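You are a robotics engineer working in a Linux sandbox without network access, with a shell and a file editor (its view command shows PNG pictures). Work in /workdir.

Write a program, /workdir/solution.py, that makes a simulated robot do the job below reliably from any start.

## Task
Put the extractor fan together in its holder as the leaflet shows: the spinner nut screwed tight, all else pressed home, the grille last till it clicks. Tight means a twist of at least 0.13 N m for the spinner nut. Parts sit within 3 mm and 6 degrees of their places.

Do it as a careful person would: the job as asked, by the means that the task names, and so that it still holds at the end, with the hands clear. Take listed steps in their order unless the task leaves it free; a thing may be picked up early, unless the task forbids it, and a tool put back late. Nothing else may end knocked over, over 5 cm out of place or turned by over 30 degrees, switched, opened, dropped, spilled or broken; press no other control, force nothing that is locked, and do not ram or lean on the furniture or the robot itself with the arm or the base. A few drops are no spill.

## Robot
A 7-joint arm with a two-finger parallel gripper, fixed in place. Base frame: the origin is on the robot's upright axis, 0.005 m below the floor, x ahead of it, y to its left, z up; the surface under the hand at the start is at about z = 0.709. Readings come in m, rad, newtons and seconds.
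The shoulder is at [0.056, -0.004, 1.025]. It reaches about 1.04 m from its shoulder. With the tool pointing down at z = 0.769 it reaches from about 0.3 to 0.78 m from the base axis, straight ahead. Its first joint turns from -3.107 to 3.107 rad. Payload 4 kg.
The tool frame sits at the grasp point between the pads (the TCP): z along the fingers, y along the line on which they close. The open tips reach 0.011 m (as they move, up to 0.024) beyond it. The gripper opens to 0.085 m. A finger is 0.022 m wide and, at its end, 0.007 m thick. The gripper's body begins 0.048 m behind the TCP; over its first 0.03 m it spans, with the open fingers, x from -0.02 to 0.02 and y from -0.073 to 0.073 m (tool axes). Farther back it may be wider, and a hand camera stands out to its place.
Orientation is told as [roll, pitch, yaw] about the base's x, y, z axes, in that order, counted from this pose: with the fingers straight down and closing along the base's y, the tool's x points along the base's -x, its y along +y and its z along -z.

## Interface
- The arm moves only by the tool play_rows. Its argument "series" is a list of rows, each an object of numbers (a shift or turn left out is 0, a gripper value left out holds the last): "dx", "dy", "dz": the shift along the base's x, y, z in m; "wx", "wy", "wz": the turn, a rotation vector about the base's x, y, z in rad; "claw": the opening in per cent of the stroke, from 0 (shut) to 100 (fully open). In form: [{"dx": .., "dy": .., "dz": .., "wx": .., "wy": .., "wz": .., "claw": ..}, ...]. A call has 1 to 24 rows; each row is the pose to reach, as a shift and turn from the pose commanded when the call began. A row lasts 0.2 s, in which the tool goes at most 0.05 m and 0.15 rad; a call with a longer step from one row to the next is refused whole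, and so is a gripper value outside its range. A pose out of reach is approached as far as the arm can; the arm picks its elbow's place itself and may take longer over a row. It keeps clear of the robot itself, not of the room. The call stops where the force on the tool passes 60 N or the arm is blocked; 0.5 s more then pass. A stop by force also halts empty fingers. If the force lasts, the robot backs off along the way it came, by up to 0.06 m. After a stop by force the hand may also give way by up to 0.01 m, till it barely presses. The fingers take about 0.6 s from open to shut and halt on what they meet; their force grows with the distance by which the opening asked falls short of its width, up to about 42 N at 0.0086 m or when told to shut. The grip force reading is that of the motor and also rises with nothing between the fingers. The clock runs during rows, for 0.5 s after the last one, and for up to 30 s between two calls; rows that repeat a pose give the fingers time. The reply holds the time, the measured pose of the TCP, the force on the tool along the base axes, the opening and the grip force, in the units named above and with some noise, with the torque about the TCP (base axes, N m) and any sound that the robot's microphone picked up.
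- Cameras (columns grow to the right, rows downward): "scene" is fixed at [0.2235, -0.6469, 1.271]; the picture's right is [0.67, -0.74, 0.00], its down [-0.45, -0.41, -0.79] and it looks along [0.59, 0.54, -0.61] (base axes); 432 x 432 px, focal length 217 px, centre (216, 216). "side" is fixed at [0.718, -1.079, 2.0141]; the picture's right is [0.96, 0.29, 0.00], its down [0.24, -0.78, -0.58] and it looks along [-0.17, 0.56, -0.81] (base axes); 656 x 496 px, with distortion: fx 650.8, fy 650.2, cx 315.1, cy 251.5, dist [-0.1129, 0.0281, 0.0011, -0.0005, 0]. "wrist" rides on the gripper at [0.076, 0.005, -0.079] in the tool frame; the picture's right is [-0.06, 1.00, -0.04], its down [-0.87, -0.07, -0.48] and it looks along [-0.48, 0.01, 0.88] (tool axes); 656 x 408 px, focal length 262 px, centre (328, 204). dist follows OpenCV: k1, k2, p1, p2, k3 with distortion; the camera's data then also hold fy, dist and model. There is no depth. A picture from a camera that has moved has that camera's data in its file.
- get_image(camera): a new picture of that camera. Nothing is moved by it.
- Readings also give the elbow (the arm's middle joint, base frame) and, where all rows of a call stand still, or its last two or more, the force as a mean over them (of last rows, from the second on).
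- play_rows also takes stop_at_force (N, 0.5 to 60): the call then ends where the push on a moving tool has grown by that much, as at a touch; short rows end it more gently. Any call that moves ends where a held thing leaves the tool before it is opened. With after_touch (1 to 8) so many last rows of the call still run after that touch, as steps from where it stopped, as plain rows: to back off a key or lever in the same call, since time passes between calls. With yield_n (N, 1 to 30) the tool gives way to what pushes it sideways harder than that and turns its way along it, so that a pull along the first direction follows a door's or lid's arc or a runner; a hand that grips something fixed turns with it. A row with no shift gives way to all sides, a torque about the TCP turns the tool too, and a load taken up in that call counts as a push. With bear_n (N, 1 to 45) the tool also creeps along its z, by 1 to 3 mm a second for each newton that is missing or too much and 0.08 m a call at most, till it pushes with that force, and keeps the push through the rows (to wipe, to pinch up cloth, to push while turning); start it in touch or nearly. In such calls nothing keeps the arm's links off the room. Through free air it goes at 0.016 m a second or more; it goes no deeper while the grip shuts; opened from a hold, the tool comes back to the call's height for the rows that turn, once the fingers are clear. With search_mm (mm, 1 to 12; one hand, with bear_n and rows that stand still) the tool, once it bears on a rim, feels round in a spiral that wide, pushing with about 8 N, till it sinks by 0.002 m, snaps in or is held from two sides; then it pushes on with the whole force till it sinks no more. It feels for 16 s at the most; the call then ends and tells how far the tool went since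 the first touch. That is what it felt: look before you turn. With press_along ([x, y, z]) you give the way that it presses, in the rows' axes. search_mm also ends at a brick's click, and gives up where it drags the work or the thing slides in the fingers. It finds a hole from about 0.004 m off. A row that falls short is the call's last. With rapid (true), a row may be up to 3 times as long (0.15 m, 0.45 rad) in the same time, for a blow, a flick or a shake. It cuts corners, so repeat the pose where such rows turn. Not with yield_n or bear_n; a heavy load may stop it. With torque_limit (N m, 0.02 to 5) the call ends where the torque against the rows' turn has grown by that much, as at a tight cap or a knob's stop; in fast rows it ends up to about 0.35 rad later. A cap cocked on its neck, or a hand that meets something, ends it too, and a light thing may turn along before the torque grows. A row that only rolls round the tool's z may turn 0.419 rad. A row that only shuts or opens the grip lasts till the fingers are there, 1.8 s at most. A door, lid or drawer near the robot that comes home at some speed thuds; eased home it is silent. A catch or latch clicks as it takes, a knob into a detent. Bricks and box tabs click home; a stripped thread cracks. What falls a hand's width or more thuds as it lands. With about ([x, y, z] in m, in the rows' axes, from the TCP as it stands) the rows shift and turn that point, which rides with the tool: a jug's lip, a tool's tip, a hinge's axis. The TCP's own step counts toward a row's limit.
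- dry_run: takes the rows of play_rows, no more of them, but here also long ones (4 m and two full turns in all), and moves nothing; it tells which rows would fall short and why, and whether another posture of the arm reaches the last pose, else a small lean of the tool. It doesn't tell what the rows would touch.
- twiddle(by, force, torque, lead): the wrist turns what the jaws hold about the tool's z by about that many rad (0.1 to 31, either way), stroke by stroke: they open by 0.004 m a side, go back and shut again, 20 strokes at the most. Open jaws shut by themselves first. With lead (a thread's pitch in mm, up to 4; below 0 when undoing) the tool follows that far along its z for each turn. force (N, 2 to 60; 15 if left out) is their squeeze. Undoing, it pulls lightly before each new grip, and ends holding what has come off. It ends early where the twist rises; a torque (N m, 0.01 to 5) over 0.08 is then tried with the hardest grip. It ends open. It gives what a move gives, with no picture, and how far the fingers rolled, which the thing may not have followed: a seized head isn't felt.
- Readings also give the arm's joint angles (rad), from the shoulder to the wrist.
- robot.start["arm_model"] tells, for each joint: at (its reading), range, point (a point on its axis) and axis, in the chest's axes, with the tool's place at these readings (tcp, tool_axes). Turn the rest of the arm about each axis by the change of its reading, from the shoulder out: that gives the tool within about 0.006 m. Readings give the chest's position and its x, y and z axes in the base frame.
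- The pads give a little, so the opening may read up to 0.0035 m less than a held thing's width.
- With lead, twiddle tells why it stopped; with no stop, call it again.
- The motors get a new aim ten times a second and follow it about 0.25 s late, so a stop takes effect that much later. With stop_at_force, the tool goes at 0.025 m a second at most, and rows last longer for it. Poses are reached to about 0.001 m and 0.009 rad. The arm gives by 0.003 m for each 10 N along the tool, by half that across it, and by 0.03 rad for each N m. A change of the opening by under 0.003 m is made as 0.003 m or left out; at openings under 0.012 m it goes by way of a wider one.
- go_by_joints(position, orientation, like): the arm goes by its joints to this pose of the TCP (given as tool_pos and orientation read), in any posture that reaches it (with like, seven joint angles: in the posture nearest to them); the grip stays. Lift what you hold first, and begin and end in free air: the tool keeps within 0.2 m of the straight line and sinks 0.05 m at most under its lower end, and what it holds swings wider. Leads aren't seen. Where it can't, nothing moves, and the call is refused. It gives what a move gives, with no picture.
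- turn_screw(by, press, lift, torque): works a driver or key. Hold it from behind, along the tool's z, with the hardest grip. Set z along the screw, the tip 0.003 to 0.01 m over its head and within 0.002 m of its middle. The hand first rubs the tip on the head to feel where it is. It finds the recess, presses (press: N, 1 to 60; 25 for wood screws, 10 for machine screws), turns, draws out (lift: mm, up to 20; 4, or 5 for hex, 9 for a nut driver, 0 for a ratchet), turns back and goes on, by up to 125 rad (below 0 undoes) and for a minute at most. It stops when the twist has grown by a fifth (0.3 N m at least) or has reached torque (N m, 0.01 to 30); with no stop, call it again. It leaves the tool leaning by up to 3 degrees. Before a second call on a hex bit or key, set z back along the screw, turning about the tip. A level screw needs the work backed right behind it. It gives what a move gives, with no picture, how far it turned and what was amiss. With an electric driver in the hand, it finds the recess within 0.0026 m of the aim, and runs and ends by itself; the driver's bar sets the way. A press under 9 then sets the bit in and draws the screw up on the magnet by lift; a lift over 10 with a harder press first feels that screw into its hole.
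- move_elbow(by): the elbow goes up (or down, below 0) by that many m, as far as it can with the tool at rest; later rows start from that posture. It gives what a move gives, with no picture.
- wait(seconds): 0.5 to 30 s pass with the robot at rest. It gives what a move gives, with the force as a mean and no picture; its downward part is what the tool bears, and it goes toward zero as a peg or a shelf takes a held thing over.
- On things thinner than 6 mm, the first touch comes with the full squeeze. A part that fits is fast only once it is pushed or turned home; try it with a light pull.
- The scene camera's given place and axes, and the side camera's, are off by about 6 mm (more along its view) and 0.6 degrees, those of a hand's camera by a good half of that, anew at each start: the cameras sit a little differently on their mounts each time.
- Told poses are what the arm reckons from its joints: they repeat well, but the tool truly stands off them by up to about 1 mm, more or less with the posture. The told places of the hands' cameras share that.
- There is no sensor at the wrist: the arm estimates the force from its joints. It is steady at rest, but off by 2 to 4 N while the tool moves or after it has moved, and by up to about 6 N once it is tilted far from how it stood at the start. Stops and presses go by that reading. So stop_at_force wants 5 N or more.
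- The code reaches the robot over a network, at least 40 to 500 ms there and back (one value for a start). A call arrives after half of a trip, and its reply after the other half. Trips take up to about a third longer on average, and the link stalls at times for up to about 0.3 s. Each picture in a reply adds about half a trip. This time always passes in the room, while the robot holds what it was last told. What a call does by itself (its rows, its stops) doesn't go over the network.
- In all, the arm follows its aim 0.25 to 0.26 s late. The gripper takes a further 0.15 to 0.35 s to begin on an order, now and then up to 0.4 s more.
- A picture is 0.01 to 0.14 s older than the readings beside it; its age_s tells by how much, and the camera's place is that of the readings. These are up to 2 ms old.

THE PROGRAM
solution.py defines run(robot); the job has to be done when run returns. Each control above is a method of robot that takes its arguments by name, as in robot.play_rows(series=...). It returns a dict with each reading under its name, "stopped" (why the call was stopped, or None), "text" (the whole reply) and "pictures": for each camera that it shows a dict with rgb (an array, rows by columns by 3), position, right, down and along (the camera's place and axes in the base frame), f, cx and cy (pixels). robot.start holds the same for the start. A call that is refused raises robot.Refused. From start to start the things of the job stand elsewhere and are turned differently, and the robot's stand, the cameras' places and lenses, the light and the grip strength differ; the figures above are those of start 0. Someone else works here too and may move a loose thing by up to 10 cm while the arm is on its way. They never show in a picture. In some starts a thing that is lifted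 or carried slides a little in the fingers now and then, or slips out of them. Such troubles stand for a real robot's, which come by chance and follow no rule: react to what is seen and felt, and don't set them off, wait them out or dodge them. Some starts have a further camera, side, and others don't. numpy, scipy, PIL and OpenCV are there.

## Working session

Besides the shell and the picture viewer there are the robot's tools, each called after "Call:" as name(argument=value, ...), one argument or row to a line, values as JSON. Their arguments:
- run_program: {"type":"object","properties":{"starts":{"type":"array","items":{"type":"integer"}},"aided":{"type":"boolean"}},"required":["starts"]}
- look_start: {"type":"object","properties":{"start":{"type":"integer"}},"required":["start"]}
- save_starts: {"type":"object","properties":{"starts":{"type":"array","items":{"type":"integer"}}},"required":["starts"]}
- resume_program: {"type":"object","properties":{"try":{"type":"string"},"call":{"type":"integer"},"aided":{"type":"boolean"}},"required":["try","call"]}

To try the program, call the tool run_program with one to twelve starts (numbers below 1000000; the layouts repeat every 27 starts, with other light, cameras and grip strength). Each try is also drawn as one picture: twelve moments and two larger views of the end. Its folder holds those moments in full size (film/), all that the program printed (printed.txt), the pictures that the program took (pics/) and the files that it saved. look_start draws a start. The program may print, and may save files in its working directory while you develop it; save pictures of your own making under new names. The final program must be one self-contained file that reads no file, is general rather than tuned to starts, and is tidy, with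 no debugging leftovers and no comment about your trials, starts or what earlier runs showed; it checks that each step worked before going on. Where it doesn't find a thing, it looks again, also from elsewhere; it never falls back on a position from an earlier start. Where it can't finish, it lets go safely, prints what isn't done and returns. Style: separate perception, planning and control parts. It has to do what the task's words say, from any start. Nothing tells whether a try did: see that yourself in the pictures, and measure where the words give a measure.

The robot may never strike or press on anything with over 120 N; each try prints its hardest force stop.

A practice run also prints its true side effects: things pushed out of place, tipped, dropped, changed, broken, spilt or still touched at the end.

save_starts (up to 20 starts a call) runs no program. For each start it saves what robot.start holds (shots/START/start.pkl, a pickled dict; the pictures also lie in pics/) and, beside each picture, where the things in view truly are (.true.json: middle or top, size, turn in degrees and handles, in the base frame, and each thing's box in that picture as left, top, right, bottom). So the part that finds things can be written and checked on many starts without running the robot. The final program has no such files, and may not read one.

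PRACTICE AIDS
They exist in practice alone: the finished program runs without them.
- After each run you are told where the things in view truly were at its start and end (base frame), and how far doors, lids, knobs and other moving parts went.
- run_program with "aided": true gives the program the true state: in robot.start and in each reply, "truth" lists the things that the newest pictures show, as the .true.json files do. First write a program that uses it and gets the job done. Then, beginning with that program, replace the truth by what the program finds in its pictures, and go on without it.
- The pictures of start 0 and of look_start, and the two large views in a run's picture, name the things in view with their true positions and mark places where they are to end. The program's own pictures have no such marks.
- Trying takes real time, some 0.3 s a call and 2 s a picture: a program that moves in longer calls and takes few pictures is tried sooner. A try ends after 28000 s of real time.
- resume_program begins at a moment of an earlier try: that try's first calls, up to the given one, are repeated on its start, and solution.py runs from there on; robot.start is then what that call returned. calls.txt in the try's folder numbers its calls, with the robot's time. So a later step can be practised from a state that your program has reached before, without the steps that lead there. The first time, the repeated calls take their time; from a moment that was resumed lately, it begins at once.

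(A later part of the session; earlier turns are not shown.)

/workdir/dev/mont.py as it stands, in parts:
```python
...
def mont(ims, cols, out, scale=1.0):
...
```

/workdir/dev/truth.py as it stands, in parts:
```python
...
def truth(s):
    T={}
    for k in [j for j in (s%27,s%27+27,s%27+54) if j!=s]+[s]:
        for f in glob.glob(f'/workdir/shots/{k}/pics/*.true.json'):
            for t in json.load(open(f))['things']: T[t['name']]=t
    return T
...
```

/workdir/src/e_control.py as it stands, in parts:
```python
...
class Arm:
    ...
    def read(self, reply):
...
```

```bash
cd /workdir && cat src/a_head.py src/b_models.py
```

```text
"""Assemble the extractor fan in its holder, in the order of the leaflet.

Sections: geometry, models, perception, planning, control, and the job itself.
Poses are 4 x 4 matrices in the base frame; lengths are metres unless marked as mm.
"""
import itertools
import re
from dataclasses import dataclass, field
from functools import cached_property, lru_cache

import cv2
import numpy as np
from scipy.optimize import least_squares
from scipy.spatial.transform import Rotation

# ======================================================================================
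# Geometry
# ======================================================================================

MM = 0.001
X, Y, Z = np.eye(3)
TOOL_DOWN = np.diag([-1.0, 1.0, -1.0, 1.0])


def frame(axes=None, origin=(0, 0, 0)):
    pose = np.eye(4)
    if axes is not None:
        pose[:3, :3] = axes
    pose[:3, 3] = origin
    return pose


def shift(vector):
    return frame(origin=vector)


def turn(rotvec):
    return frame(cv2.Rodrigues(np.asarray(rotvec, float))[0])


def rotvec_of(pose):
    return Rotation.from_matrix(pose[:3, :3]).as_rotvec()


def inverse(pose):
    return np.linalg.inv(pose)


def apply(pose, points):
    return np.asarray(points) @ pose[:3, :3].T + pose[:3, 3]


def norm(vectors):
    return np.linalg.norm(vectors, axis=-1)


def unit(vectors):
    return vectors / np.maximum(norm(vectors), 1e-12)[..., None]


def wrap(angle, period=2 * np.pi):
    return (angle + period / 2) % period - period / 2


def heading(vector):
    return float(np.arctan2(vector[1], vector[0]))


def angle_between(a, b):
    return float(np.arccos(np.clip(a @ b, -1, 1)))


def turned(pose, rotvec, pivot=None):
    """The pose turned about a base-frame axis through the pivot (its own origin by default)."""
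    pivot = pose[:3, 3] if pivot is None else pivot
    return shift(pivot) @ turn(rotvec) @ shift(-pivot) @ pose


def apart(a, b):
    """Distance and angle between two poses."""
    return float(norm(a[:3, 3] - b[:3, 3])), float(norm(rotvec_of(a @ inverse(b))))


class Block:
    """A box, given by its half sizes and its pose."""

    def __init__(self, half, pose):
        self.half, self.pose, self.round = np.asarray(half, float), pose, False

    def distance(self, points):
        excess = np.abs((points - self.pose[:3, 3]) @ self.pose[:3, :3]) - self.half
        return norm(np.maximum(excess, 0)) + np.minimum(excess.max(-1), 0)

    def rings(self):
        corners = np.array([[1, 1, 1], [-1, 1, 1], [-1, -1, 1], [1, -1, 1]]) * self.half
        return apply(self.pose, corners * [1, 1, -1]), apply(self.pose, corners)


class Drum:
    """An upright cylinder or blunt cone."""

    def __init__(self, radii, levels, at):
        self.radii, self.levels, self.at, self.round = radii, levels, np.asarray(at, float), True

    def distance(self, points):
        z = points[..., 2]
        out = norm(points[..., :2] - self.at) - np.interp(z, self.levels, self.radii)
        over = np.maximum(self.levels[0] - z, z - self.levels[1])
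        return np.hypot(np.maximum(out, 0), np.maximum(over, 0)) + np.minimum(np.maximum(out, over), 0)

    def rings(self):
        angles = np.linspace(0, 2 * np.pi, 40, endpoint=False)
        circle = np.c_[np.cos(angles), np.sin(angles), 0 * angles]
        return [circle * r + [*self.at, z] for r, z in zip(self.radii, self.levels)]


class Shape:
    """Solids less holes. The bulk also takes up room, but shows no edges to go by."""

    def __init__(self, solids, holes=(), bulk=()):
        self.solids, self.holes, self.bulk = list(solids), list(holes), list(bulk)

    def distance(self, points, with_bulk=False):
        """Signed distance of the points from the surface."""
        pieces = self.solids + (self.bulk if with_bulk else [])
        distance = np.min([piece.distance(points) for piece in pieces], axis=0)
        for hole in self.holes:
            distance = np.maximum(distance, -hole.distance(points))
        return distance

    @cached_property
    def corners(self):
        return np.vstack([ring for piece in self.solids + self.bulk for ring in piece.rings()])

    @cached_property
    def radius(self):
        return float(norm(self.corners).max())

    @cached_property
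    def edges(self):
        """Samples along the edges: points, directions, both faces' normals, and if creased."""
        samples = []

        def add(start, end, first, second, creased):
            length = norm(end - start)
            count = max(1, round(length / max(2.5 * MM, length / 20)))
            for share in (np.arange(count) + 0.5) / count:
                samples.append((start + share * (end - start), unit(end - start), first, second, creased))

        for piece in self.solids + self.holes:
            low, high = piece.rings()
            solid = piece in self.solids
            sides = unit(np.cross(np.roll(low, -1, 0) - low, high - low)) * (1 if solid else -1)
            up = unit(high.mean(0) - low.mean(0))
            for i, side in enumerate(sides):
                j = (i + 1) % len(sides)
                add(high[i], high[j], side, up, True)
                add(low[i], low[j], side, -up, True)
                if solid:
                    add(low[i], high[i], side, sides[i - 1], not piece.round)
        return [np.array(column) for column in zip(*samples)]

    def hides(self, points, eye, depth):
        """Whether the shape blocks the first stretch of the way from each point to the eye."""
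        steps = np.geomspace(1.2 * MM, depth, 18)
        probes = points[:, None] + unit(eye - points)[:, None] * steps[:, None]
        return (self.distance(probes) < -0.2 * MM).any(1)

    def visible_edges(self, eye):
        points, along, first, second, creased = self.edges
        one, other = ((eye - points) * first).sum(1) > 0, ((eye - points) * second).sum(1) > 0
        seen = np.flatnonzero((one != other) | (one & creased))
        seen = seen[~self.hides(points[seen], eye, self.radius)]
        return points[seen], along[seen]


# ======================================================================================
# Models: the kit, the hand and the arm
# ======================================================================================

@dataclass(frozen=True)
class Part:
    """A part in mm of the kit's drawing. Its origin is the middle of its foot, z up as fitted."""
    name: str
    colour: str
    body: tuple             # length, width and height of its main body
    height: float
    seat: tuple             # where its origin ends, from the middle of the housing's plate
    entry: float            # how far it sinks from the mouth of its seat
    symmetry: int           # in how many turns about z it fits; 0 for any
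    hold_width: float       # what the fingers close on for fitting it ...
    hold_above: float       # ... and the height on it that their tips stay above


MOTOR = Part("motor", "orange", (40, 40, 36), 70, (0, 0, -60), 19, 0, 6, 36)
IMPELLER = Part("impeller", "grey", (30, 30, 25), 25, (0, 0, -23), 33, 0, 30, 11)
NUT = Part("spinner nut", "red", (25.5, 25.5, 18), 18, (0, 0, 2), 8.5, 0, 25.5, 1)
TIMER = Part("timer module", "blue", (54, 16, 22), 22, (66.3, 0, 0), 7, 2, 16, 7.5)
TERMINAL = Part("terminal block", "orange", (40, 16, 19.5), 20, (-66.3, 0, 0), 7, 2, 16, 7.5)
CAPACITOR = Part("capacitor", "black", (34, 16, 22), 22, (0, 66.3, 0), 7, 2, 16, 7.5)
SENSOR = Part("humidity sensor", "green", (16, 16, 22), 22, (0, -66.3, 0), 7, 0, 16, 7.5)
GRILLE = Part("grille", "white", (176, 176, 28), 44, (0, 0, 0), 8, 4, 40, 28)
LEAFLET_ORDER = (MOTOR, IMPELLER, NUT, TIMER, TERMINAL, CAPACITOR, SENSOR, GRILLE)
PLUG_INS = (TIMER, TERMINAL, CAPACITOR, SENSOR)
PLATE_HEIGHT = 65           # of the housing's plate over the table
HOLDER_HALF = 98
DUCT_RADIUS = 46.3


@dataclass(frozen=True)
class Kit:
    """The kit's shapes at a scale: metres per mm of the drawing, across and upwards."""
    wide: float = MM
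    tall: float = MM

    def metres(self, points):
        return np.asarray(points, float) * (self.wide, self.wide, self.tall)

    def block(self, half_x, half_y, low, high, at=(0, 0)):
        return Block(self.metres((half_x, half_y, (high - low) / 2)),
                     shift(self.metres((*at, (low + high) / 2))))

    def drum(self, radius, low, high, at=(0, 0), top_radius=None):
        radii = (radius * self.wide, (top_radius or radius) * self.wide)
        return Drum(radii, (low * self.tall, high * self.tall), np.multiply(at, self.wide))

    def seat(self, part):
        """The part's pose in the housing when it is home."""
        crosswise = part in (TIMER, TERMINAL)
        return shift(self.metres(part.seat)) @ turn(Z * np.pi / 2 * crosswise)

    def socket(self, part, grow):
        half = np.array(part.body[:2]) / 2 + grow
        if part is SENSOR:
            return self.drum(half[0], 0, part.entry, part.seat[:2])
        return self.block(*(half if part is CAPACITOR else half[::-1]), 0, part.entry, part.seat[:2])

    @cached_property
    def housing(self):
        """What shows of the housing from above: sockets, the duct's mouth and the cup."""
        solids = [self.socket(part, 3.4) for part in PLUG_INS] + [self.drum(23.4, -60, -41)]
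        holes = [self.socket(part, 0.5) for part in PLUG_INS] + [self.drum(20.4, -60, -41)]
        rim = Shape([self.block(85.3, 85.3, 0, 7.7)], [self.block(82.5, 82.5, 0, 7.7)])
        holder = Shape([self.block(HOLDER_HALF, HOLDER_HALF, -PLATE_HEIGHT, 0)],
                       [self.drum(DUCT_RADIUS, -PLATE_HEIGHT, 0)])
        return Shape(solids, holes), rim, holder

    @lru_cache(maxsize=None)
    def shape(self, part):
        length, width, height = part.body
        if part is MOTOR:
            return Shape([self.drum(20, 0, 11), self.drum(20, 11, 25), self.drum(20, 25, 36), self.drum(3, 36, 70)])
        if part is IMPELLER:
            slope = self.metres((0, 7.9, 4.5))
            blade = shift(self.metres((29, 0, 6))) @ turn(X * np.arctan2(slope[2], slope[1]))
            blades = [Block((14 * self.wide, norm(slope), 0.7 * MM), turn(Z * k * np.pi / 3) @ blade)
                      for k in range(6)]
            return Shape([self.drum(15, 0, 24.5)] + blades, [self.drum(3.4, 0, 24.5)])
        if part is NUT:
            return Shape([self.drum(12.6, 0, 12), self.drum(12.4, 12, 18, top_radius=7)])
        if part is SENSOR:
            return Shape([self.drum(8, 0, 21.3), self.drum(5, 21.3, 22)])
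        if part is GRILLE:
            return Shape([self.block(88, 88, 0, 28), self.drum(20, 28, 43)])
        return Shape([self.block(length / 2, width / 2, 0, height)])


FULL_GAP = 0.0852
PAD_HALF_WIDTH = 0.011


def tip_reach(gap):
    """How far the fingertips stand beyond the TCP: they swing on links."""
    return float(np.sqrt(0.0575 ** 2 - (gap / 2 - 0.0057) ** 2)) - 0.033


def hand_blocks(gap):
    """Boxes round fingers, body, cameras and wrist in the tool frame; the pads come first."""
    tip, side = tip_reach(gap), gap / 2

    def link(start, end, half_width, half_thickness):
        start, end = np.array([0, *start]), np.array([0, *end])
        along = unit(end - start)
        return Block((half_width, half_thickness, norm(end - start) / 2 + half_thickness),
                     frame(np.c_[X, np.cross(along, X), along], (start + end) / 2))

    pivot, knuckle = (side + 0.0075, tip - 0.0445), (side + 0.0255, tip - 0.051)
    swing = np.arctan2(pivot[1] + 0.0775, pivot[0] - 0.0132) - 0.99
    crank = (0.0306 + 0.0317 * np.cos(swing), -0.0835 + 0.0317 * np.sin(swing))
    finger = [link((side + 0.0037, tip - 0.0037), (side + 0.0037, tip - 0.034), PAD_HALF_WIDTH, 0.0037),
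              link((side + 0.008, tip - 0.018), (side + 0.013, tip - 0.042), 0.008, 0.005),
              link(pivot, knuckle, 0.0135, 0.0065), link((0.0132, -0.0775), pivot, 0.0195, 0.0065),
              link(knuckle, crank, 0.0135, 0.0065)]
    blocks = [Block(piece.half, half_turn @ piece.pose)
              for piece in finger for half_turn in (np.eye(4), turn(Z * np.pi))]
    body = [((0.030, 0.040, 0.014), (0, 0, -0.079)), ((0.038, 0.038, 0.028), (0, 0, -0.120)),
            ((0.018, 0.019, 0.018), (0.086, 0, -0.092)), ((0.030, 0.046, 0.016), (0.050, 0, -0.160)),
            ((0.011, 0.020, 0.019), (-0.047, 0, -0.121)), ((0.044, 0.044, 0.105), (0, 0, -0.250))]
    return blocks + [Block(half, shift(centre)) for half, centre in body]


@lru_cache(maxsize=None)
def hand_points(gap_mm):
    """Points on the hand's surface, and the room to leave round each of them."""
    points, room = [], []
    for index, block in enumerate(hand_blocks(gap_mm * MM)):
        spacing, margin = (0.006, 0.001) if index < 4 else (0.012, 0.003) if index < 10 else (0.02, 0.006)
        axes = [np.linspace(-1, 1, int(np.ceil(2 * half / spacing)) + 1) for half in block.half]
        grid = np.array(list(itertools.product(*axes)))
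        grid = grid[np.abs(grid).max(1) == 1]
        points.append(apply(block.pose, grid * block.half))
        room.append(np.full(len(grid), margin))
    return np.vstack(points), np.concatenate(room)


class Kinematics:
    """The arm with its elbow straight up: tells which tool poses it takes comfortably."""

    def __init__(self, start):
        model = start["arm_model"]
        joints = np.array(model["point"]) + start["chest position"]
        self.shoulder = np.array([*joints[0, :2], joints[1, 2]])
        self.upper, self.fore = norm(joints[3] - self.shoulder), norm(joints[5] - joints[3])
        self.hand = norm(np.add(model["tcp"], start["chest position"]) - joints[5])
        self.limits = np.array(model["range"])[:, 1]
        self.chain = list(zip(joints, np.array(model["axis"]), model["at"]))
        self.first_tool = frame(np.transpose(model["tool_axes"]), np.add(model["tcp"], start["chest position"]))

    def tool_at(self, angles):
        tool = self.first_tool
        for (point, axis, first), angle in zip(self.chain[::-1], angles[::-1]):
            tool = turned(tool, axis * (angle - first), point)
        return tool

    def azimuth(self, point):
        return heading(point[:2] - self.shoulder[:2])

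    def wrist(self, tool):
        return tool[:3, 3] - self.hand * tool[:3, 2] - self.shoulder

    def slack(self, tool):
        """How much farther the arm could stretch."""
        return self.upper + self.fore - 0.006 - norm(self.wrist(tool))

    def posture(self, tool):
        """Joint angles for the pose, or None if it is out of reach or near a joint's limit."""
        wrist = self.wrist(tool)
        span = norm(wrist)
        if self.slack(tool) < 0 or span < 0.28 or norm(wrist[:2]) < 0.2:
            return None
        bend = np.arccos((span ** 2 - self.upper ** 2 - self.fore ** 2) / (2 * self.upper * self.fore))
        lean = np.arccos(wrist[2] / span) - np.arcsin(self.fore * np.sin(bend) / span)
        rest = inverse(turn(Z * heading(wrist)) @ turn(Y * (lean + bend))) @ tool
        roll = np.arctan2(rest[1, 2], rest[0, 2])
        pitch = np.arccos(np.clip(rest[2, 2], -1, 1))
        spin = np.arctan2(rest[2, 1], -rest[2, 0]) + np.pi
        if abs(roll) > 1.9:
            roll, pitch, spin = wrap(roll + np.pi), -pitch, spin + np.pi
        angles = np.array([heading(wrist), lean, 0, bend, -roll, pitch, wrap(-spin)])
        return angles if (np.abs(angles) < self.limits - (0, 0, 0, 0, 0.2, 0.06, 0.35)).all() else None

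    def raised(self, angles, rise):
        """Joint angles near the given ones with the TCP higher by the rise."""
        goal = self.tool_at(angles)[:3, 3] + rise * Z
        for _ in range(3):
            here = self.tool_at(angles)[:3, 3]
            slopes = np.array([self.tool_at(angles + step)[:3, 3] - here for step in 1e-4 * np.eye(7)]) / 1e-4
            angles = angles + slopes @ np.linalg.solve(slopes.T @ slopes + 1e-3 * np.eye(3), goal - here)
        return angles

    def route(self, start, goal, depth=3):
        """Postures to go by, so that the tool neither dips nor swings wide between them."""
        path = np.array([self.tool_at(angles)[:3, 3] for angles in np.linspace(start, goal, 9)])
        stray = path - np.linspace(path[0], path[-1], 9)
        if depth == 0 or (path[:, 2].min() > path[[0, -1], 2].min() - 0.015 and norm(stray).max() < 0.13):
            return [goal]
        middle = self.raised((start + goal) / 2, max(0.0, -stray[4, 2]))
        return self.route(start, middle, depth - 1) + self.route(middle, goal, depth - 1)
```

```bash
cd /workdir && cat src/e_control.py dev/collect.py dev/truth.py dev/load.py dev/mont.py dev/last.sh
```

```text
# ======================================================================================
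# Control
# ======================================================================================

class Setback(Exception):
    """A step did not work out; the job looks afresh and tries again."""


class Arm:
    """Motions of the arm and the fingers, with the newest readings."""

    def __init__(self, robot):
        self.robot = robot
        self.kinematics = Kinematics(robot.start)
        self.sounds = []
        self.held_gap = None
        self.read(robot.start)

    def read(self, reply):
        axes = Rotation.from_euler("xyz", reply["orientation"]).as_matrix()
        self.pose = frame(axes, reply["tool_pos"]) @ TOOL_DOWN
        self.joints = np.array(reply["joint angles"])
        self.force = np.array(reply["force"])
        self.gap = reply["finger_gap"]
        self.stopped = reply["stopped"]
        self.sounds += re.findall(r"heard: (.*)", reply["text"])

    def call(self, control, **arguments):
        try:
            reply = getattr(self.robot, control)(**arguments)
        except self.robot.Refused as refusal:
            raise Setback(f"{control} was refused: {refusal}") from None
        self.read(reply)
        if self.held_gap and self.gap < min(0.4 * self.held_gap, self.held_gap - 3 * MM):
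            self.held_gap = None
            raise Setback("it left the fingers")
        return reply

    def move_by(self, offset=(0, 0, 0), rotvec=(0, 0, 0), step=0.035, turn_step=0.12, gap=None, **options):
        """Go in a straight line, at a step per row. Tells whether something stopped the move."""
        motion = np.r_[offset, rotvec]
        count = max(1, int(np.ceil(max(norm(motion[:3]) / step, norm(motion[3:]) / turn_step))))
        claw = {} if gap is None else {"claw": float(np.clip(100 * gap / FULL_GAP, 0, 100))}
        for done in range(0, count, 24):
            rows = [dict(zip(("dx", "dy", "dz", "wx", "wy", "wz"), (motion * (row + 1) / count).tolist()), **claw)
                    for row in range(min(24, count - done))]
            self.call("play_rows", series=rows, **options)
            if self.stopped:
                return True
        return False

    def move_to(self, target, share=1.0, **options):
        offset, rotvec = target[:3, 3] - self.pose[:3, 3], rotvec_of(target @ inverse(self.pose))
        return self.move_by(share * offset, share * rotvec, **options)

    def expect_at(self, target, tolerance=0.004):
        distance, angle = apart(self.pose, target)
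        if distance > tolerance or angle > 0.06:
            raise Setback(f"the hand ended {distance / MM:.0f} mm short of its aim")

    def settle_at(self, target, tolerance=0.35 * MM):
        """Close in on a pose in free air. Small moves overshoot, so each goes part of the way."""
        for _ in range(4):
            if norm(self.pose[:2, 3] - target[:2, 3]) < tolerance and apart(self.pose, target)[1] < 0.008:
                return
            self.move_to(target, share=0.5 if apart(self.pose, target)[0] < 2 * MM else 1.0)

    def swing_to(self, target):
        """Go by the joints through free air, ending with the elbow up."""
        goal = self.kinematics.posture(target)
        if goal is None:
            raise Setback("a pose on the way is out of reach")
        for angles in self.kinematics.route(self.joints, goal):
            pose = target if angles is goal else self.kinematics.tool_at(angles)
            orientation = Rotation.from_matrix((pose @ TOOL_DOWN)[:3, :3]).as_euler("xyz")
            self.call("go_by_joints", position=pose[:3, 3].tolist(), orientation=orientation.tolist(),
                      like=angles.tolist())
            self.expect_at(pose, 0.02)

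    def feel_down(self, depth, force=6, step=0.002):
        """Go down until something pushes back that hard. Tells whether anything did."""
        return self.move_by(-depth * Z, step=step, stop_at_force=force)

    def set_gap(self, gap):
        self.held_gap = None
        self.move_by(gap=gap)

    def grip(self, width):
        """Shut the fingers on something of about that width."""
        self.set_gap(0)
        if abs(self.gap - width) > max(2.5 * MM, 0.12 * width):
            raise Setback(f"the fingers shut to {self.gap / MM:.1f} mm instead of {width / MM:.1f} mm")
        self.held_gap = self.gap

    def picture(self):
        return self.robot.get_image(camera="wrist")["pictures"]["wrist"]


def tool_axes(yaw,pitch): return turn(Z*yaw)@turn(Y*pitch)@TOOL_DOWN
def run(robot):
    import pickle
    arm=Arm(robot); K=arm.kinematics; shots=[]
    t0=robot.start['truth'][0]; T=min(LAYOUTS,key=lambda L: norm(np.subtract(L.get(t0['name'],[9,9,9])[:2],t0['centre'][:2])))
    zt=T['zt']; w=robot.start['pictures']['wrist']; eye=apply(inverse(arm.pose),w['position']); sight=np.array([-np.sin(.35),0,np.cos(.35)])
    def view(target,dist,want,yaw=None):
        best=None
        for y in (np.arange(24)*np.pi/12 if yaw is None else [yaw]):
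            for p in np.radians(np.arange(-30,46,5)):
                R=tool_axes(y,p); d=R[:3,:3]@sight; P=shift(np.array(target)-dist*d-R[:3,:3]@eye)@R; q=K.posture(P)
                if q is None: continue
                c=angle_between(d,want)+0.03*abs(q-arm.joints).sum()+0.1*abs(p)
                if best is None or c<best[0]: best=(c,P)
        return best[1]
    def shot(tag,P):
        arm.swing_to(P); d=robot.get_image(camera='wrist'); shots.append(dict(tag=tag,pic=d['pictures']['wrist'],tool=arm.pose,gap=arm.gap,truth=d['truth'],q=arm.joints))
    def slant(az,a): return np.array([np.sin(a)*np.cos(az),np.sin(a)*np.sin(az),-np.cos(a)])
    H=np.array(T['fan housing']); H[2]=zt+0.065*T['sz']; az=K.azimuth(H); touch={}
    try:
        for k in (0.9,0.45,0,-0.45,-0.9):
            u=np.array([np.cos(az+k),np.sin(az+k),0]); shot('survey',view(K.shoulder*[1,1,0]+0.58*u+zt*Z,0.46,-Z,az+k+np.pi))
        for y,p in ((-2.2,-.15),(-1.2,.45),(0,.5),(0,0),(1.2,-.2),(2.2,.35)):
            R=tool_axes(az+np.pi+y,p); shot('housing',view(H,0.19,R[:3,:3]@sight,az+np.pi+y))
        names=sorted([n for n in T if n not in('zt','sz','s','hyaw','fan housing','leaflet')],key=lambda n:K.azimuth(np.array(T[n])))
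        for n in names:
            c=np.array(T[n]); a=K.azimuth(c); shot(n,view(c,0.27,slant(a,0.1))); shot(n,view(c,0.27,slant(a+1.57,0.55)))
        arm.set_gap(0)
        for tag,q in (('plate',apply(shift(H)@turn(Z*T['hyaw']),np.array([.05,-.055,0])*T['s'])),('table',None)):
            if q is None:
                C=[np.array([.06+r*np.cos(az+b),r*np.sin(az+b),zt]) for r in(.45,.5,.55) for b in np.arange(-.6,.61,.1)]
                q=max(C,key=lambda c:min(norm(c[:2]-T[n][:2])-(0.15 if n in('fan housing','front grille') else .04) for n in names+['fan housing']))
            R=tool_axes(az+np.pi+1,0); arm.swing_to(shift([q[0],q[1],H[2]+0.09])@R); arm.move_to(shift(q+0.036*Z)@R); arm.feel_down(0.02); touch[tag]=arm.pose[:3,3]-tip_reach(0)*Z; arm.move_to(shift([q[0],q[1],H[2]+0.09])@R)
    except Setback as e: print('SETBACK',e,len(shots))
    pickle.dump(dict(shots=shots,touch=touch,start={k:v for k,v in robot.start.items()}),open('shots.pkl','wb'))
import json,glob,pickle,numpy as np,os
def truth(s):
    T={}
    for k in [j for j in (s%27,s%27+27,s%27+54) if j!=s]+[s]:
        for f in glob.glob(f'/workdir/shots/{k}/pics/*.true.json'):
            for t in json.load(open(f))['things']: T[t['name']]=t
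    return T
STARTS=sorted(int(d) for d in os.listdir('/workdir/shots'))
import glob,sys,pickle
sys.path.insert(0,'/workdir/dev')
import types
_src=''.join(open(f).read() for f in sorted(glob.glob('/workdir/src/*.py')))
open('/workdir/tmp/fan.py','w').write(_src); sys.path.insert(0,'/workdir/tmp'); sys.dont_write_bytecode=True
import fan
from fan import *
from mont import mont
np.set_printoptions(precision=4,suppress=True,linewidth=200)
import sys, cv2, numpy as np
def mont(ims, cols, out, scale=1.0):
    h=max(i.shape[0] for i in ims); w=max(i.shape[1] for i in ims)
    rows=(len(ims)+cols-1)//cols
    M=np.zeros((rows*h,cols*w,3),np.uint8)
    for k,i in enumerate(ims):
        if i.ndim==2: i=np.dstack([i]*3)
        M[k//cols*h:k//cols*h+i.shape[0],k%cols*w:k%cols*w+i.shape[1]]=i
    if scale!=1: M=cv2.resize(M,None,fx=scale,fy=scale,interpolation=cv2.INTER_AREA if scale<1 else cv2.INTER_CUBIC)
    cv2.imwrite(out,M)
if __name__=='__main__':
    out,cols,scale=sys.argv[1],int(sys.argv[2]),float(sys.argv[3])
    ims=[]
    for f in sys.argv[4:]:
        i=cv2.imread(f)
        if i is None: continue
        cv2.putText(i,f[-32:],(3,14),0,0.45,(0,255,255),1); ims.append(i)
    mont(ims,cols,out,scale)
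#!/bin/bash
ls -d /workdir/runs/* | sort -V | tail -${1:-1}
```

```bash
cd /workdir && cat > dev/mklayouts.py <<'E'
import sys; sys.path.insert(0,'/workdir/dev')
from truth import *
L=[]
for s in range(27):
    T=truth(s)
    miss=[n for n in ('fan motor','impeller','spinner nut','timer module','terminal block','capacitor','humidity sensor','front grille','fan housing') if n not in T]
    print(s,miss)
print(truth(0)['fan housing'], truth(0)['fan motor'])
E
python3 dev/mklayouts.py; head -c 900 tmp/layouts.py; echo; cat dev/measure.py
```

```text
0 []
1 []
2 []
3 []
4 []
5 []
6 []
7 []
8 []
9 []
10 []
11 []
12 ['fan housing']
13 []
14 []
15 []
16 []
17 ['fan housing']
18 ['fan housing']
19 []
20 []
21 []
22 []
23 []
24 []
25 []
26 []
{'name': 'fan housing', 'centre': [0.61, -0.159, 0.744], 'size': [0.181, 0.181, 0.068], 'yaw': -91.0, 'tilt': 0, 'foot_top_z': [0.709, 0.778], 'box': [155, 203, 224, 248]} {'name': 'fan motor', 'centre': [0.698, -0.528, 0.729], 'size': [0.041, 0.041, 0.066], 'yaw': 109.0, 'tilt': 90, 'foot_top_z': [0.709, 0.749], 'box': [280, 264, 303, 280]}
LAYOUTS=[{'capacitor': [0.461, -0.498, 0.719], 'humidity sensor': [0.709, -0.289, 0.719], 'fan motor': [0.698, -0.528, 0.729], 'impeller': [0.61, -0.407, 0.72], 'spinner nut': [0.443, 0.103, 0.717], 'timer module': [0.586, 0.259, 0.717], 'terminal block': [0.437, -0.283, 0.718], 'front grille': [0.619, 0.088, 0.729], 'fan housing': [0.61, -0.159, 0.744], 'leaflet': [0.894, -0.047, 0.848], 'zt': 0.709, 's': 1.0170454545454546, 'sz': 0.9428571428571428, 'hyaw': -1.5882496193148399}, {'capacitor': [0.34, -0.246, 0.812], 'humidity sensor': [0.271, -0.282, 0.812], 'fan motor': [0.208, -0.545, 0.82], 'impeller': [0.303, -0.468, 0.814], 'spinner nut': [0.641, -0.21, 0.81], 'timer module': [0.415, -0.181, 0.808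], 'terminal block': [0.077, -0.592, 0.808], 'front grille': [0.538, -0.095, 0.825], 'fan housing': [0.455, -0.395, 0.841], 'zt': 0.8, 's': 0.9943181818181818, 'sz': 1.114285714285714, 'hy
import sys,pickle; sys.path.insert(0,'dev')
exec(open('src/a_head.py').read())
from mont import mont
np.set_printoptions(precision=2,suppress=True,linewidth=200)
S=pickle.load(open('runs/005_start4/shots.pkl','rb')); cal=np.load('tmp/cal.npy')
class V:
    def __init__(s,d):
        p=d['pic']; s.rgb=p['rgb']; s.im=p['rgb'].astype('f4'); s.f=p['f']; s.c=np.array([p['cx']-.5,p['cy']-.5]); s.tag=d['tag']; s.tool=frame(d['R'],d['p']); s.gap=d['gap']
        s.cam=frame(np.array([p['right'],p['down'],p['along']]).T,p['position'])@shift(cal[:3])@turn(cal[3:])
    def px(s,P):
        q=apply(inverse(s.cam),P); return s.c+s.f*q[...,:2]/q[...,2:]
def draw(v,shape,pose,r,sz=420,ctr=None):
    c=v.px(pose[:3,3] if ctr is None else ctr); k=sz/2/(r*v.f/norm(v.cam[:3,3]-pose[:3,3]))
    I=cv2.warpAffine(v.rgb[...,::-1],np.array([[k,0,sz/2-k*c[0]],[0,k,sz/2-k*c[1]]]),(sz,sz),flags=cv2.INTER_CUBIC)
    P,_=shape.visible_edges(apply(inverse(pose),v.cam[:3,3]))
    for u in (v.px(apply(pose,P))-c)*k+sz/2: cv2.circle(I,tuple(np.round(u).astype(int).tolist()),1,(255,0,255),-1)
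    return I
def fit(views,make,x,sig,reaches=(6,4,3,2,2,1.5)):
    x=np.array(x,float); x0=x.copy(); sig=np.array(sig,float)
    for reach in reaches:
        sh,pose=make(x); allP=sh.edges[0]; key={tuple(p):i for i,p in enumerate(allP)}
        W=[apply(pose,allP)]
        for k in range(len(x)):
            for sg in (1,-1):
                y=x.copy(); y[k]+=1e-3*sg; s2,p2=make(y)
                if len(s2.edges[0])==len(allP): break
            W.append(W[0]+sg*(apply(p2,s2.edges[0])-W[0]))
        J=[];R=[];Wt=[]
        for v in views:
            P,T=sh.visible_edges(apply(inverse(pose),v.cam[:3,3])); idx=np.array([key[tuple(p)] for p in P])
            u=v.px(apply(pose,P)); t=unit(v.px(apply(pose,P+1e-4*T))-u); n=t[:,::-1]*[1,-1]
            o=np.arange(-reach-1,reach+1.01,.5); prof=0
            for a in(-1,0,1):
                g=(u[:,None]+a*t[:,None]+n[:,None]*o[:,None]).astype('f4'); prof=prof+cv2.remap(v.im,g[...,0],g[...,1],cv2.INTER_CUBIC)/3
            g=norm(prof[:,2:]-prof[:,:-2]); o=o[2:-2]; m=g[:,1:-1]
            sc=np.where((m>=g[:,2:])&(m>g[:,:-2]),m,0)*np.exp(-o**2/reach**2); b=sc.argmax(1); i=np.arange(len(b))
            l,c,r=g[i,b],g[i,b+1],g[i,b+2]; off=o[b]+.25*(r-l)/np.maximum(2*c-l-r,1e-3)
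            ok=(sc[i,b]>4)&(u>5).all(1)&(u<[650,402]).all(1)
            J.append(np.array([((v.px(w[idx])-u)*n).sum(1)/1e-3 for w in W[1:]]).T[ok]); R.append(off[ok]); Wt.append(np.minimum(c[ok]/25,1))
        J=np.vstack(J);R=np.concatenate(R);Wt=np.concatenate(Wt); dx=0*x
        for it in range(8):
            e=R-J@dx; w=Wt/(1+(e/(reach/4))**2)
            dx=np.linalg.solve(J.T@(J*w[:,None])+np.diag(sig**-2),J.T@(w*R)+(x0-x)/sig**2)
        x+=dx
    print(x,'med',np.median(abs(e)),len(e)); return x
s,sz=0.192/0.176,0.046/0.044
def B(hx,hy,z0,z1,at=(0,0)): return Block(np.array([hx*s,hy*s,(z1-z0)/2*sz])*MM,shift(np.array([at[0]*s,at[1]*s,(z0+z1)/2*sz])*MM))
def D(r,z0,z1,at=(0,0),top=None): return Drum((r*s*MM,(top or r)*s*MM),(z0*sz*MM,z1*sz*MM),np.array(at)*s*MM)
def P(x): return shift(x[:3]*MM)@turn(Z*np.radians(x[3]))
VS=[V(d) for d in S]
if __name__=='__main__':
  ims=[]
  def housing(x):
    off,cl,wall,hs,ro,ri,hr,rd,rci,rco,zc,zf,hh,zh,zt=x[4:]
    so=[B(hh,hh,zt,zh),B(ro,ro,0,hr)]; ho=[B(ri,ri,0,hr+.01)]
    return so,ho
  def sockets(x):
    off,cl,wall,hs,rd=x[4:9]; o=cl+wall
    so=[B(8+o,27+o,0,hs,(off,0)),B(8+o,20+o,0,hs,(-x[9],0)),B(17+o,8+o,0,hs,(0,x[10])),D(8+o,0,hs,(0,-x[11]))]
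    ho=[B(8+cl,27+cl,0,hs+.01,(off,0)),B(8+cl,20+cl,0,hs+.01,(-x[9],0)),B(17+cl,8+cl,0,hs+.01,(0,x[10])),D(8+cl,0,hs+.01,(0,-x[11])),D(rd,-.01,0)]
    return Shape(so,ho),P(x)
  vs=[v for v in VS if v.tag=='housing']
  x=fit(vs,sockets,[618,-192,736.5,-97,66,.5,3,6,46,66,66,66],[5]*12,(3,2,2,1.5,1.5)); H=P(x); ims+=[draw(vs[4],*sockets(x),.1)]
  f=lambda x:(Shape([B(x[0],x[0],x[2]-.01,x[2])],[B(x[1],x[1],x[2]-.01,x[2])]),H); print('rim'); fit(vs,f,[85,82,6],[5]*3,(2,2,1.5))
  f=lambda x:(Shape([B(x[0],x[3],x[1],x[2])]),H); print('holder'); x=fit(vs,f,[96,-66,-2,96],[5]*4);  ims+=[draw(vs[0],*f(x),.18)]
  f=lambda x:(Shape([D(x[0],x[2]-.01,x[2],x[3:5])],[D(x[1],x[2]-.01,x[2],x[3:5])]),H); print('cup'); x=fit([vs[i] for i in(0,1,4,5,7)],f,[23.5,20.5,-50,0,0],[9]*5,(3,3,2,2,1.5));  ims+=[draw(vs[k],*f(x),.04,ctr=H[:3,3]-.05*Z) for k in (0,5)]
  vs=[v for v in VS if v.tag=='grille']
  f=lambda x:(Shape([B(x[4],x[4],0,x[5]),D(x[6],x[5],x[7])]),P(x)); print('grille'); x=fit(vs,f,[594,94,667,-172,88,28,18,44],[5]*8); ims+=[draw(vs[2],*f(x),.15),draw(vs[3],*f(x),.06,ctr=P(x)[:3,3]+.03*Z)]
  vs=[v for v in VS if v.tag=='nut']
  f=lambda x:(Shape([D(x[4],0,x[5]),D(x[8],x[5],x[7],top=x[6])]),P(x)); print('nut'); x=fit(vs,f,[553,-426,667,0,13,12,6,18,12.5],[5]*9); ims+=[draw(vs[0],*f(x),.03)]
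  vs=[v for v in VS if v.tag=='motor']
  f=lambda x:(Shape([D(x[4],-35,x[5]),D(x[6],x[5],x[7]),D(x[4]+.1,x[8],x[9])]),P(x)@turn(Y*np.pi/2)); print('motor'); x=fit(vs,f,[479,-550,689,-129,20,-3,3,35,-25,-13],[5]*10); ims+=[draw(vs[k],*f(x),.05) for k in (0,2)]
  vs=[v for v in VS if v.tag=='imp']
  def imp(x):
    bl=[Block(np.array([(x[7]-13)/2*s,x[8],x[11]])*MM,turn(Z*k*np.pi/3)@shift(np.array([(x[7]+13)/2*s,0,x[9]*sz])*MM)@turn(X*np.radians(x[10]))) for k in range(6)]
    return Shape([D(x[4],0,x[5])]+bl,[D(x[6],x[5]-.01,x[5])]),P(x)
  print('imp'); x=fit(vs,imp,[467,-400,667,157,14,25,3.4,43,10,7,35,1],[5]*12); ims+=[draw(vs[k],*imp(x),.06) for k in (0,1,2)]
  mont(ims,4,'tmp/a.png')
```

Call:
save_starts(
  starts=[66,71,72,93,98,99],
)

```text
shots/66: start.pkl, pics/000_scene.true.json, pics/000_wrist.true.json, pics/000_side.true.json
shots/71: start.pkl, pics/000_scene.true.json, pics/000_wrist.true.json, pics/000_side.true.json
shots/72: start.pkl, pics/000_scene.true.json, pics/000_wrist.true.json
shots/93: start.pkl, pics/000_scene.true.json, pics/000_wrist.true.json, pics/000_side.true.json
shots/98: start.pkl, pics/000_scene.true.json, pics/000_wrist.true.json, pics/000_side.true.json
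shots/99: start.pkl, pics/000_scene.true.json, pics/000_wrist.true.json, pics/000_side.true.json
```

```bash
cd /workdir && sed -i 's/(s%27,s%27+27,s%27+54)/(s%27,s%27+27,s%27+54,s%27+81)/' dev/truth.py && python3 dev/mklayouts.py | grep -v '\[\]' | cut -c1-100; python3 dev/mont.py tmp/a.png 3 0.8 shots/12/pics/*wrist.png shots/17/pics/*wrist.png shots/18/pics/*wrist.png shots/12/pics/*scene.png shots/17/pics/*scene.png shots/18/pics/*scene.png
```

```text
{'name': 'fan housing', 'centre': [0.61, -0.159, 0.744], 'size': [0.181, 0.181, 0.068], 'yaw': -91.0
```

View /workdir/tmp/a.png

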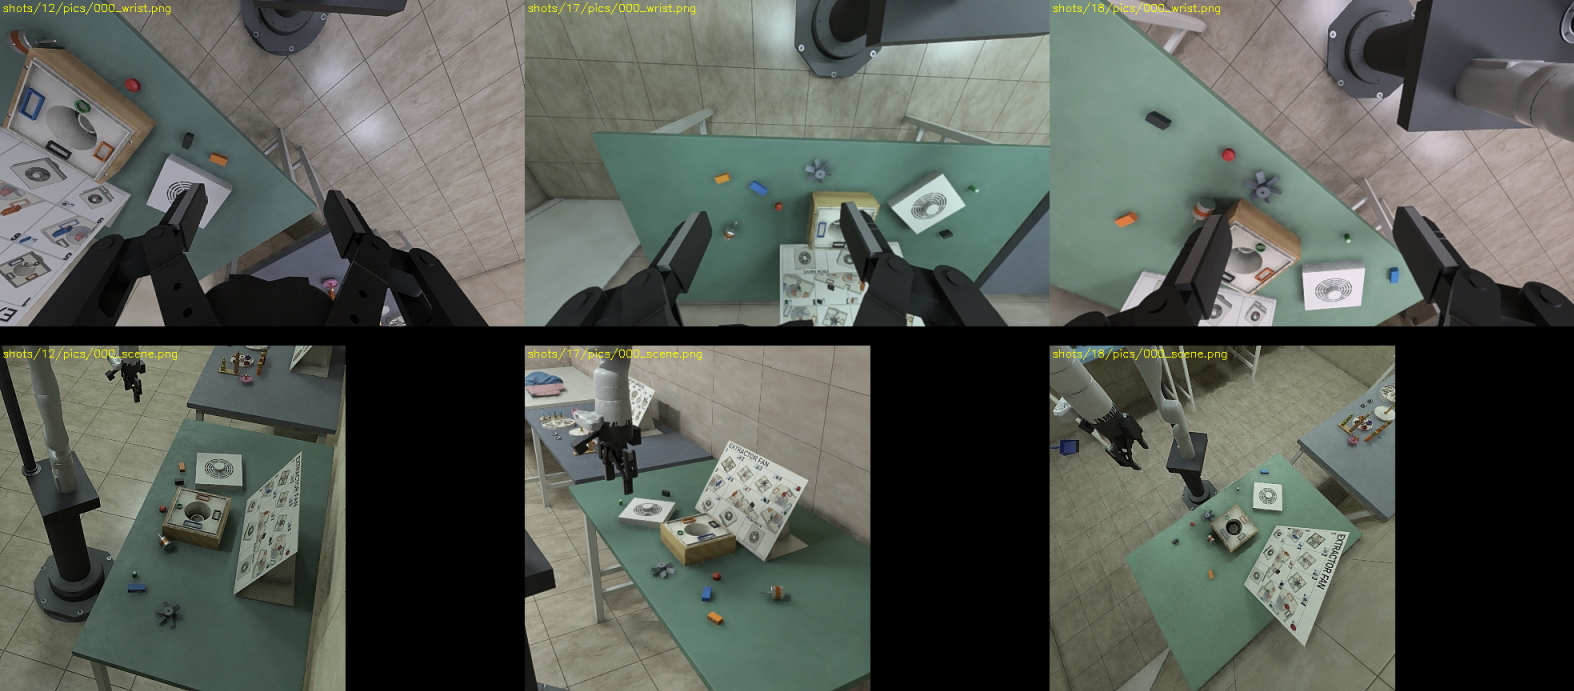

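```bash
cd /workdir && cat > dev/mklayouts.py <<'E'
import sys; sys.path.insert(0,'/workdir/dev')
from truth import *
L=[]
for s in range(27):
    T=truth(s); d={n:t['centre'] for n,t in T.items()}
    d['zt']=T['fan housing']['foot_top_z'][0]; d['s']=T['front grille']['size'][0]/.176; d['sz']=T['fan motor']['size'][2]/.07; d['hyaw']=float(np.radians(T['fan housing']['yaw']))
    L.append(d); print(s,len(d),d['zt'],[T[n]['foot_top_z'][0] for n in ('fan motor','front grille','capacitor')],round(d['s'],3),round(d['sz'],3))
open('/workdir/tmp/layouts.py','w').write('LAYOUTS='+repr(L)+'\n')
E
python3 dev/mklayouts.py; python3 - <<'E'
import sys; sys.path.insert(0,'/workdir/dev')
import json,glob
for k in (12,39,66,93):
    T={}
    for f in glob.glob(f'/workdir/shots/{k}/pics/*.true.json'):
        for t in json.load(open(f))['things']: T[t['name']]=t
    print(k,[(n,T[n]['centre'],T[n]['size']) for n in ('front grille','capacitor') if n in T])
E
```

```text
0 14 0.709 [0.709, 0.709, 0.709] 1.017 0.943
1 13 0.801 [0.8, 0.8, 0.8] 0.994 1.114
2 13 0.825 [0.824, 0.824, 0.824] 1.114 1.157
3 13 0.754 [0.753, 0.753, 0.753] 1.051 1.086
4 14 0.668 [0.667, 0.667, 0.667] 1.091 1.043
5 13 0.902 [0.901, 0.901, 0.901] 1.074 1.129
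6 13 0.653 [0.653, 0.653, 0.653] 0.909 0.943
7 14 0.698 [0.697, 0.697, 0.697] 0.926 0.971
8 13 0.662 [0.661, 0.661, 0.661] 0.909 0.929
9 13 0.732 [0.731, 0.731, 0.731] 1.114 1.0
10 13 0.789 [0.788, 0.788, 0.788] 1.08 1.1
11 13 0.659 [0.658, 0.658, 0.658] 1.097 0.943
12 13 0.827 [0.826, 0.826, 0.826] 1.108 1.071
13 13 0.712 [0.711, 0.711, 0.711] 0.932 1.029
14 13 0.764 [0.763, 0.763, 0.763] 1.142 1.014
15 13 0.725 [0.724, 0.724, 0.724] 0.926 1.129
16 13 0.767 [0.766, 0.766, 0.766] 0.972 1.086
17 14 0.682 [0.681, 0.681, 0.681] 0.886 0.929
18 13 0.757 [0.756, 0.756, 0.756] 1.028 1.057
19 13 0.708 [0.707, 0.707, 0.707] 0.903 0.957
20 13 0.741 [0.74, 0.74, 0.74] 0.881 1.029
21 14 0.629 [0.628, 0.628, 0.628] 0.989 1.029
22 13 0.786 [0.785, 0.785, 0.785] 1.097 1.229
23 13 0.806 [0.805, 0.805, 0.805] 1.045 1.171
24 13 0.701 [0.7, 0.7, 0.7] 0.966 0.986
25 13 0.633 [0.632, 0.632, 0.632] 0.938 0.886
26 13 0.913 [0.912, 0.912, 0.912] 1.108 1.3
12 [('front grille', [0.653, -0.306, 0.85], [0.195, 0.195, 0.048]), ('capacitor', [0.473, -0.285, 0.838], [0.038, 0.018, 0.024])]
39 [('front grille', [0.653, -0.306, 0.85], [0.195, 0.195, 0.048]), ('capacitor', [0.474, -0.285, 0.838], [0.038, 0.018, 0.024])]
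66 [('front grille', [0.653, -0.306, 0.85], [0.195, 0.195, 0.048]), ('capacitor', [0.473, -0.285, 0.838], [0.038, 0.018, 0.024])]
93 [('front grille', [0.653, -0.306, 0.85], [0.195, 0.195, 0.048]), ('capacitor', [0.474, -0.285, 0.838], [0.038, 0.018, 0.024])]
```

```bash
cd /workdir && sed -i "s/d\['zt'\]=T\['fan housing'\]/d['zt']=T['front grille']/" dev/mklayouts.py && python3 dev/mklayouts.py >/dev/null && cat src/*.py tmp/layouts.py dev/collect.py > solution.py && python3 -c "import ast;ast.parse(open('solution.py').read())"; df -h /workdir | tail -1
```

```text
/dev/vda        252G  1.7G   80G   3% /
```

Call:
run_program(
  starts=[108,117],
  aided=true,
)

```text
start 108: the program ran to its end; ended at 152 s after 65 calls; force stops 0; side effects: none; picture: runs/011_start108/film.png
truly, at the start (base frame, m): capacitor middle [0.461, -0.498, 0.719], turned -134.0 degrees; humidity sensor middle [0.709, -0.289, 0.719], turned 48.0 degrees; fan motor middle [0.698, -0.528, 0.729], turned 109.0 degrees; impeller middle [0.61, -0.407, 0.72], turned 36.0 degrees; spinner nut middle [0.443, 0.103, 0.717], turned -90.0 degrees; timer module middle [0.586, 0.259, 0.717], turned -58.0 degrees; terminal block middle [0.437, -0.283, 0.718], turned -76.0 degrees; front grille middle [0.619, 0.088, 0.729], turned -105.0 degrees; fan housing middle [0.61, -0.159, 0.744], turned -91.0 degrees
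truly, at the end (base frame, m): capacitor middle [0.461, -0.498, 0.719], turned -134.0 degrees; humidity sensor middle [0.709, -0.289, 0.719], turned 48.0 degrees; fan motor middle [0.698, -0.528, 0.729], turned 109.0 degrees; impeller middle [0.61, -0.407, 0.72], turned 36.0 degrees; spinner nut middle [0.443, 0.103, 0.717], turned -90.0 degrees; timer module middle [0.586, 0.259, 0.717], turned -58.0 degrees; terminal block middle [0.437, -0.283, 0.718], turned -76.0 degrees; front grille middle [0.619, 0.088, 0.729], turned -105.0 degrees; fan housing middle [0.61, -0.159, 0.744], turned -91.0 degrees

start 117: the program ran to its end; ended at 177 s after 65 calls; force stops 0; side effects: none; picture: runs/011_start117/film.png
truly, at the start (base frame, m): capacitor middle [0.376, -0.141, 0.742], turned 145.0 degrees; humidity sensor middle [0.484, -0.422, 0.742], turned 13.0 degrees; fan motor middle [0.352, -0.309, 0.753], turned 145.0 degrees; impeller middle [0.572, -0.416, 0.743], turned -115.0 degrees; spinner nut middle [0.371, 0.144, 0.74], turned 166.0 degrees; timer module middle [0.41, 0.114, 0.74], turned -34.0 degrees; terminal block middle [0.36, -0.4, 0.741], turned 64.0 degrees; front grille middle [0.578, 0.101, 0.753], turned -102.0 degrees; fan housing middle [0.557, -0.174, 0.768], turned -94.0 degrees; leaflet middle [0.814, -0.196, 0.854], turned -103.0 degrees
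truly, at the end (base frame, m): capacitor middle [0.376, -0.141, 0.742], turned 145.0 degrees; humidity sensor middle [0.484, -0.422, 0.742], turned 13.0 degrees; fan motor middle [0.352, -0.309, 0.753], turned 145.0 degrees; impeller middle [0.572, -0.416, 0.743], turned -115.0 degrees; spinner nut middle [0.371, 0.144, 0.74], turned 166.0 degrees; timer module middle [0.41, 0.114, 0.74], turned -34.0 degrees; terminal block middle [0.36, -0.4, 0.741], turned 64.0 degrees; front grille middle [0.578, 0.101, 0.753], turned -102.0 degrees; fan housing middle [0.557, -0.174, 0.768], turned -94.0 degrees; leaflet middle [0.814, -0.196, 0.854], turned -103.0 degrees
```

```bash
cd /workdir && cat runs/011*/printed.txt; ls runs/011_start117; cat > dev/showshots.py <<'E'
from load import *
import glob
s=sys.argv[1]; D=pickle.load(open(sorted(glob.glob(f'/workdir/runs/*_start{s}/shots.pkl'))[-1],'rb'))
print(D['touch'])
sel=D['shots'][int(sys.argv[2]):int(sys.argv[3])]
mont([d['pic']['rgb'][...,::-1] for d in sel],int(sys.argv[4]),'/workdir/tmp/a.png',float(sys.argv[5]))
E
cd dev && python3 showshots.py 117 0 27 5 0.55
```

```text
calls.txt
film
film.png
pics
printed.txt
shots.pkl
solution.py
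{'plate': array([ 0.4921, -0.2251,  0.7957]), 'table': array([ 0.4308, -0.3354,  0.7302])}
```

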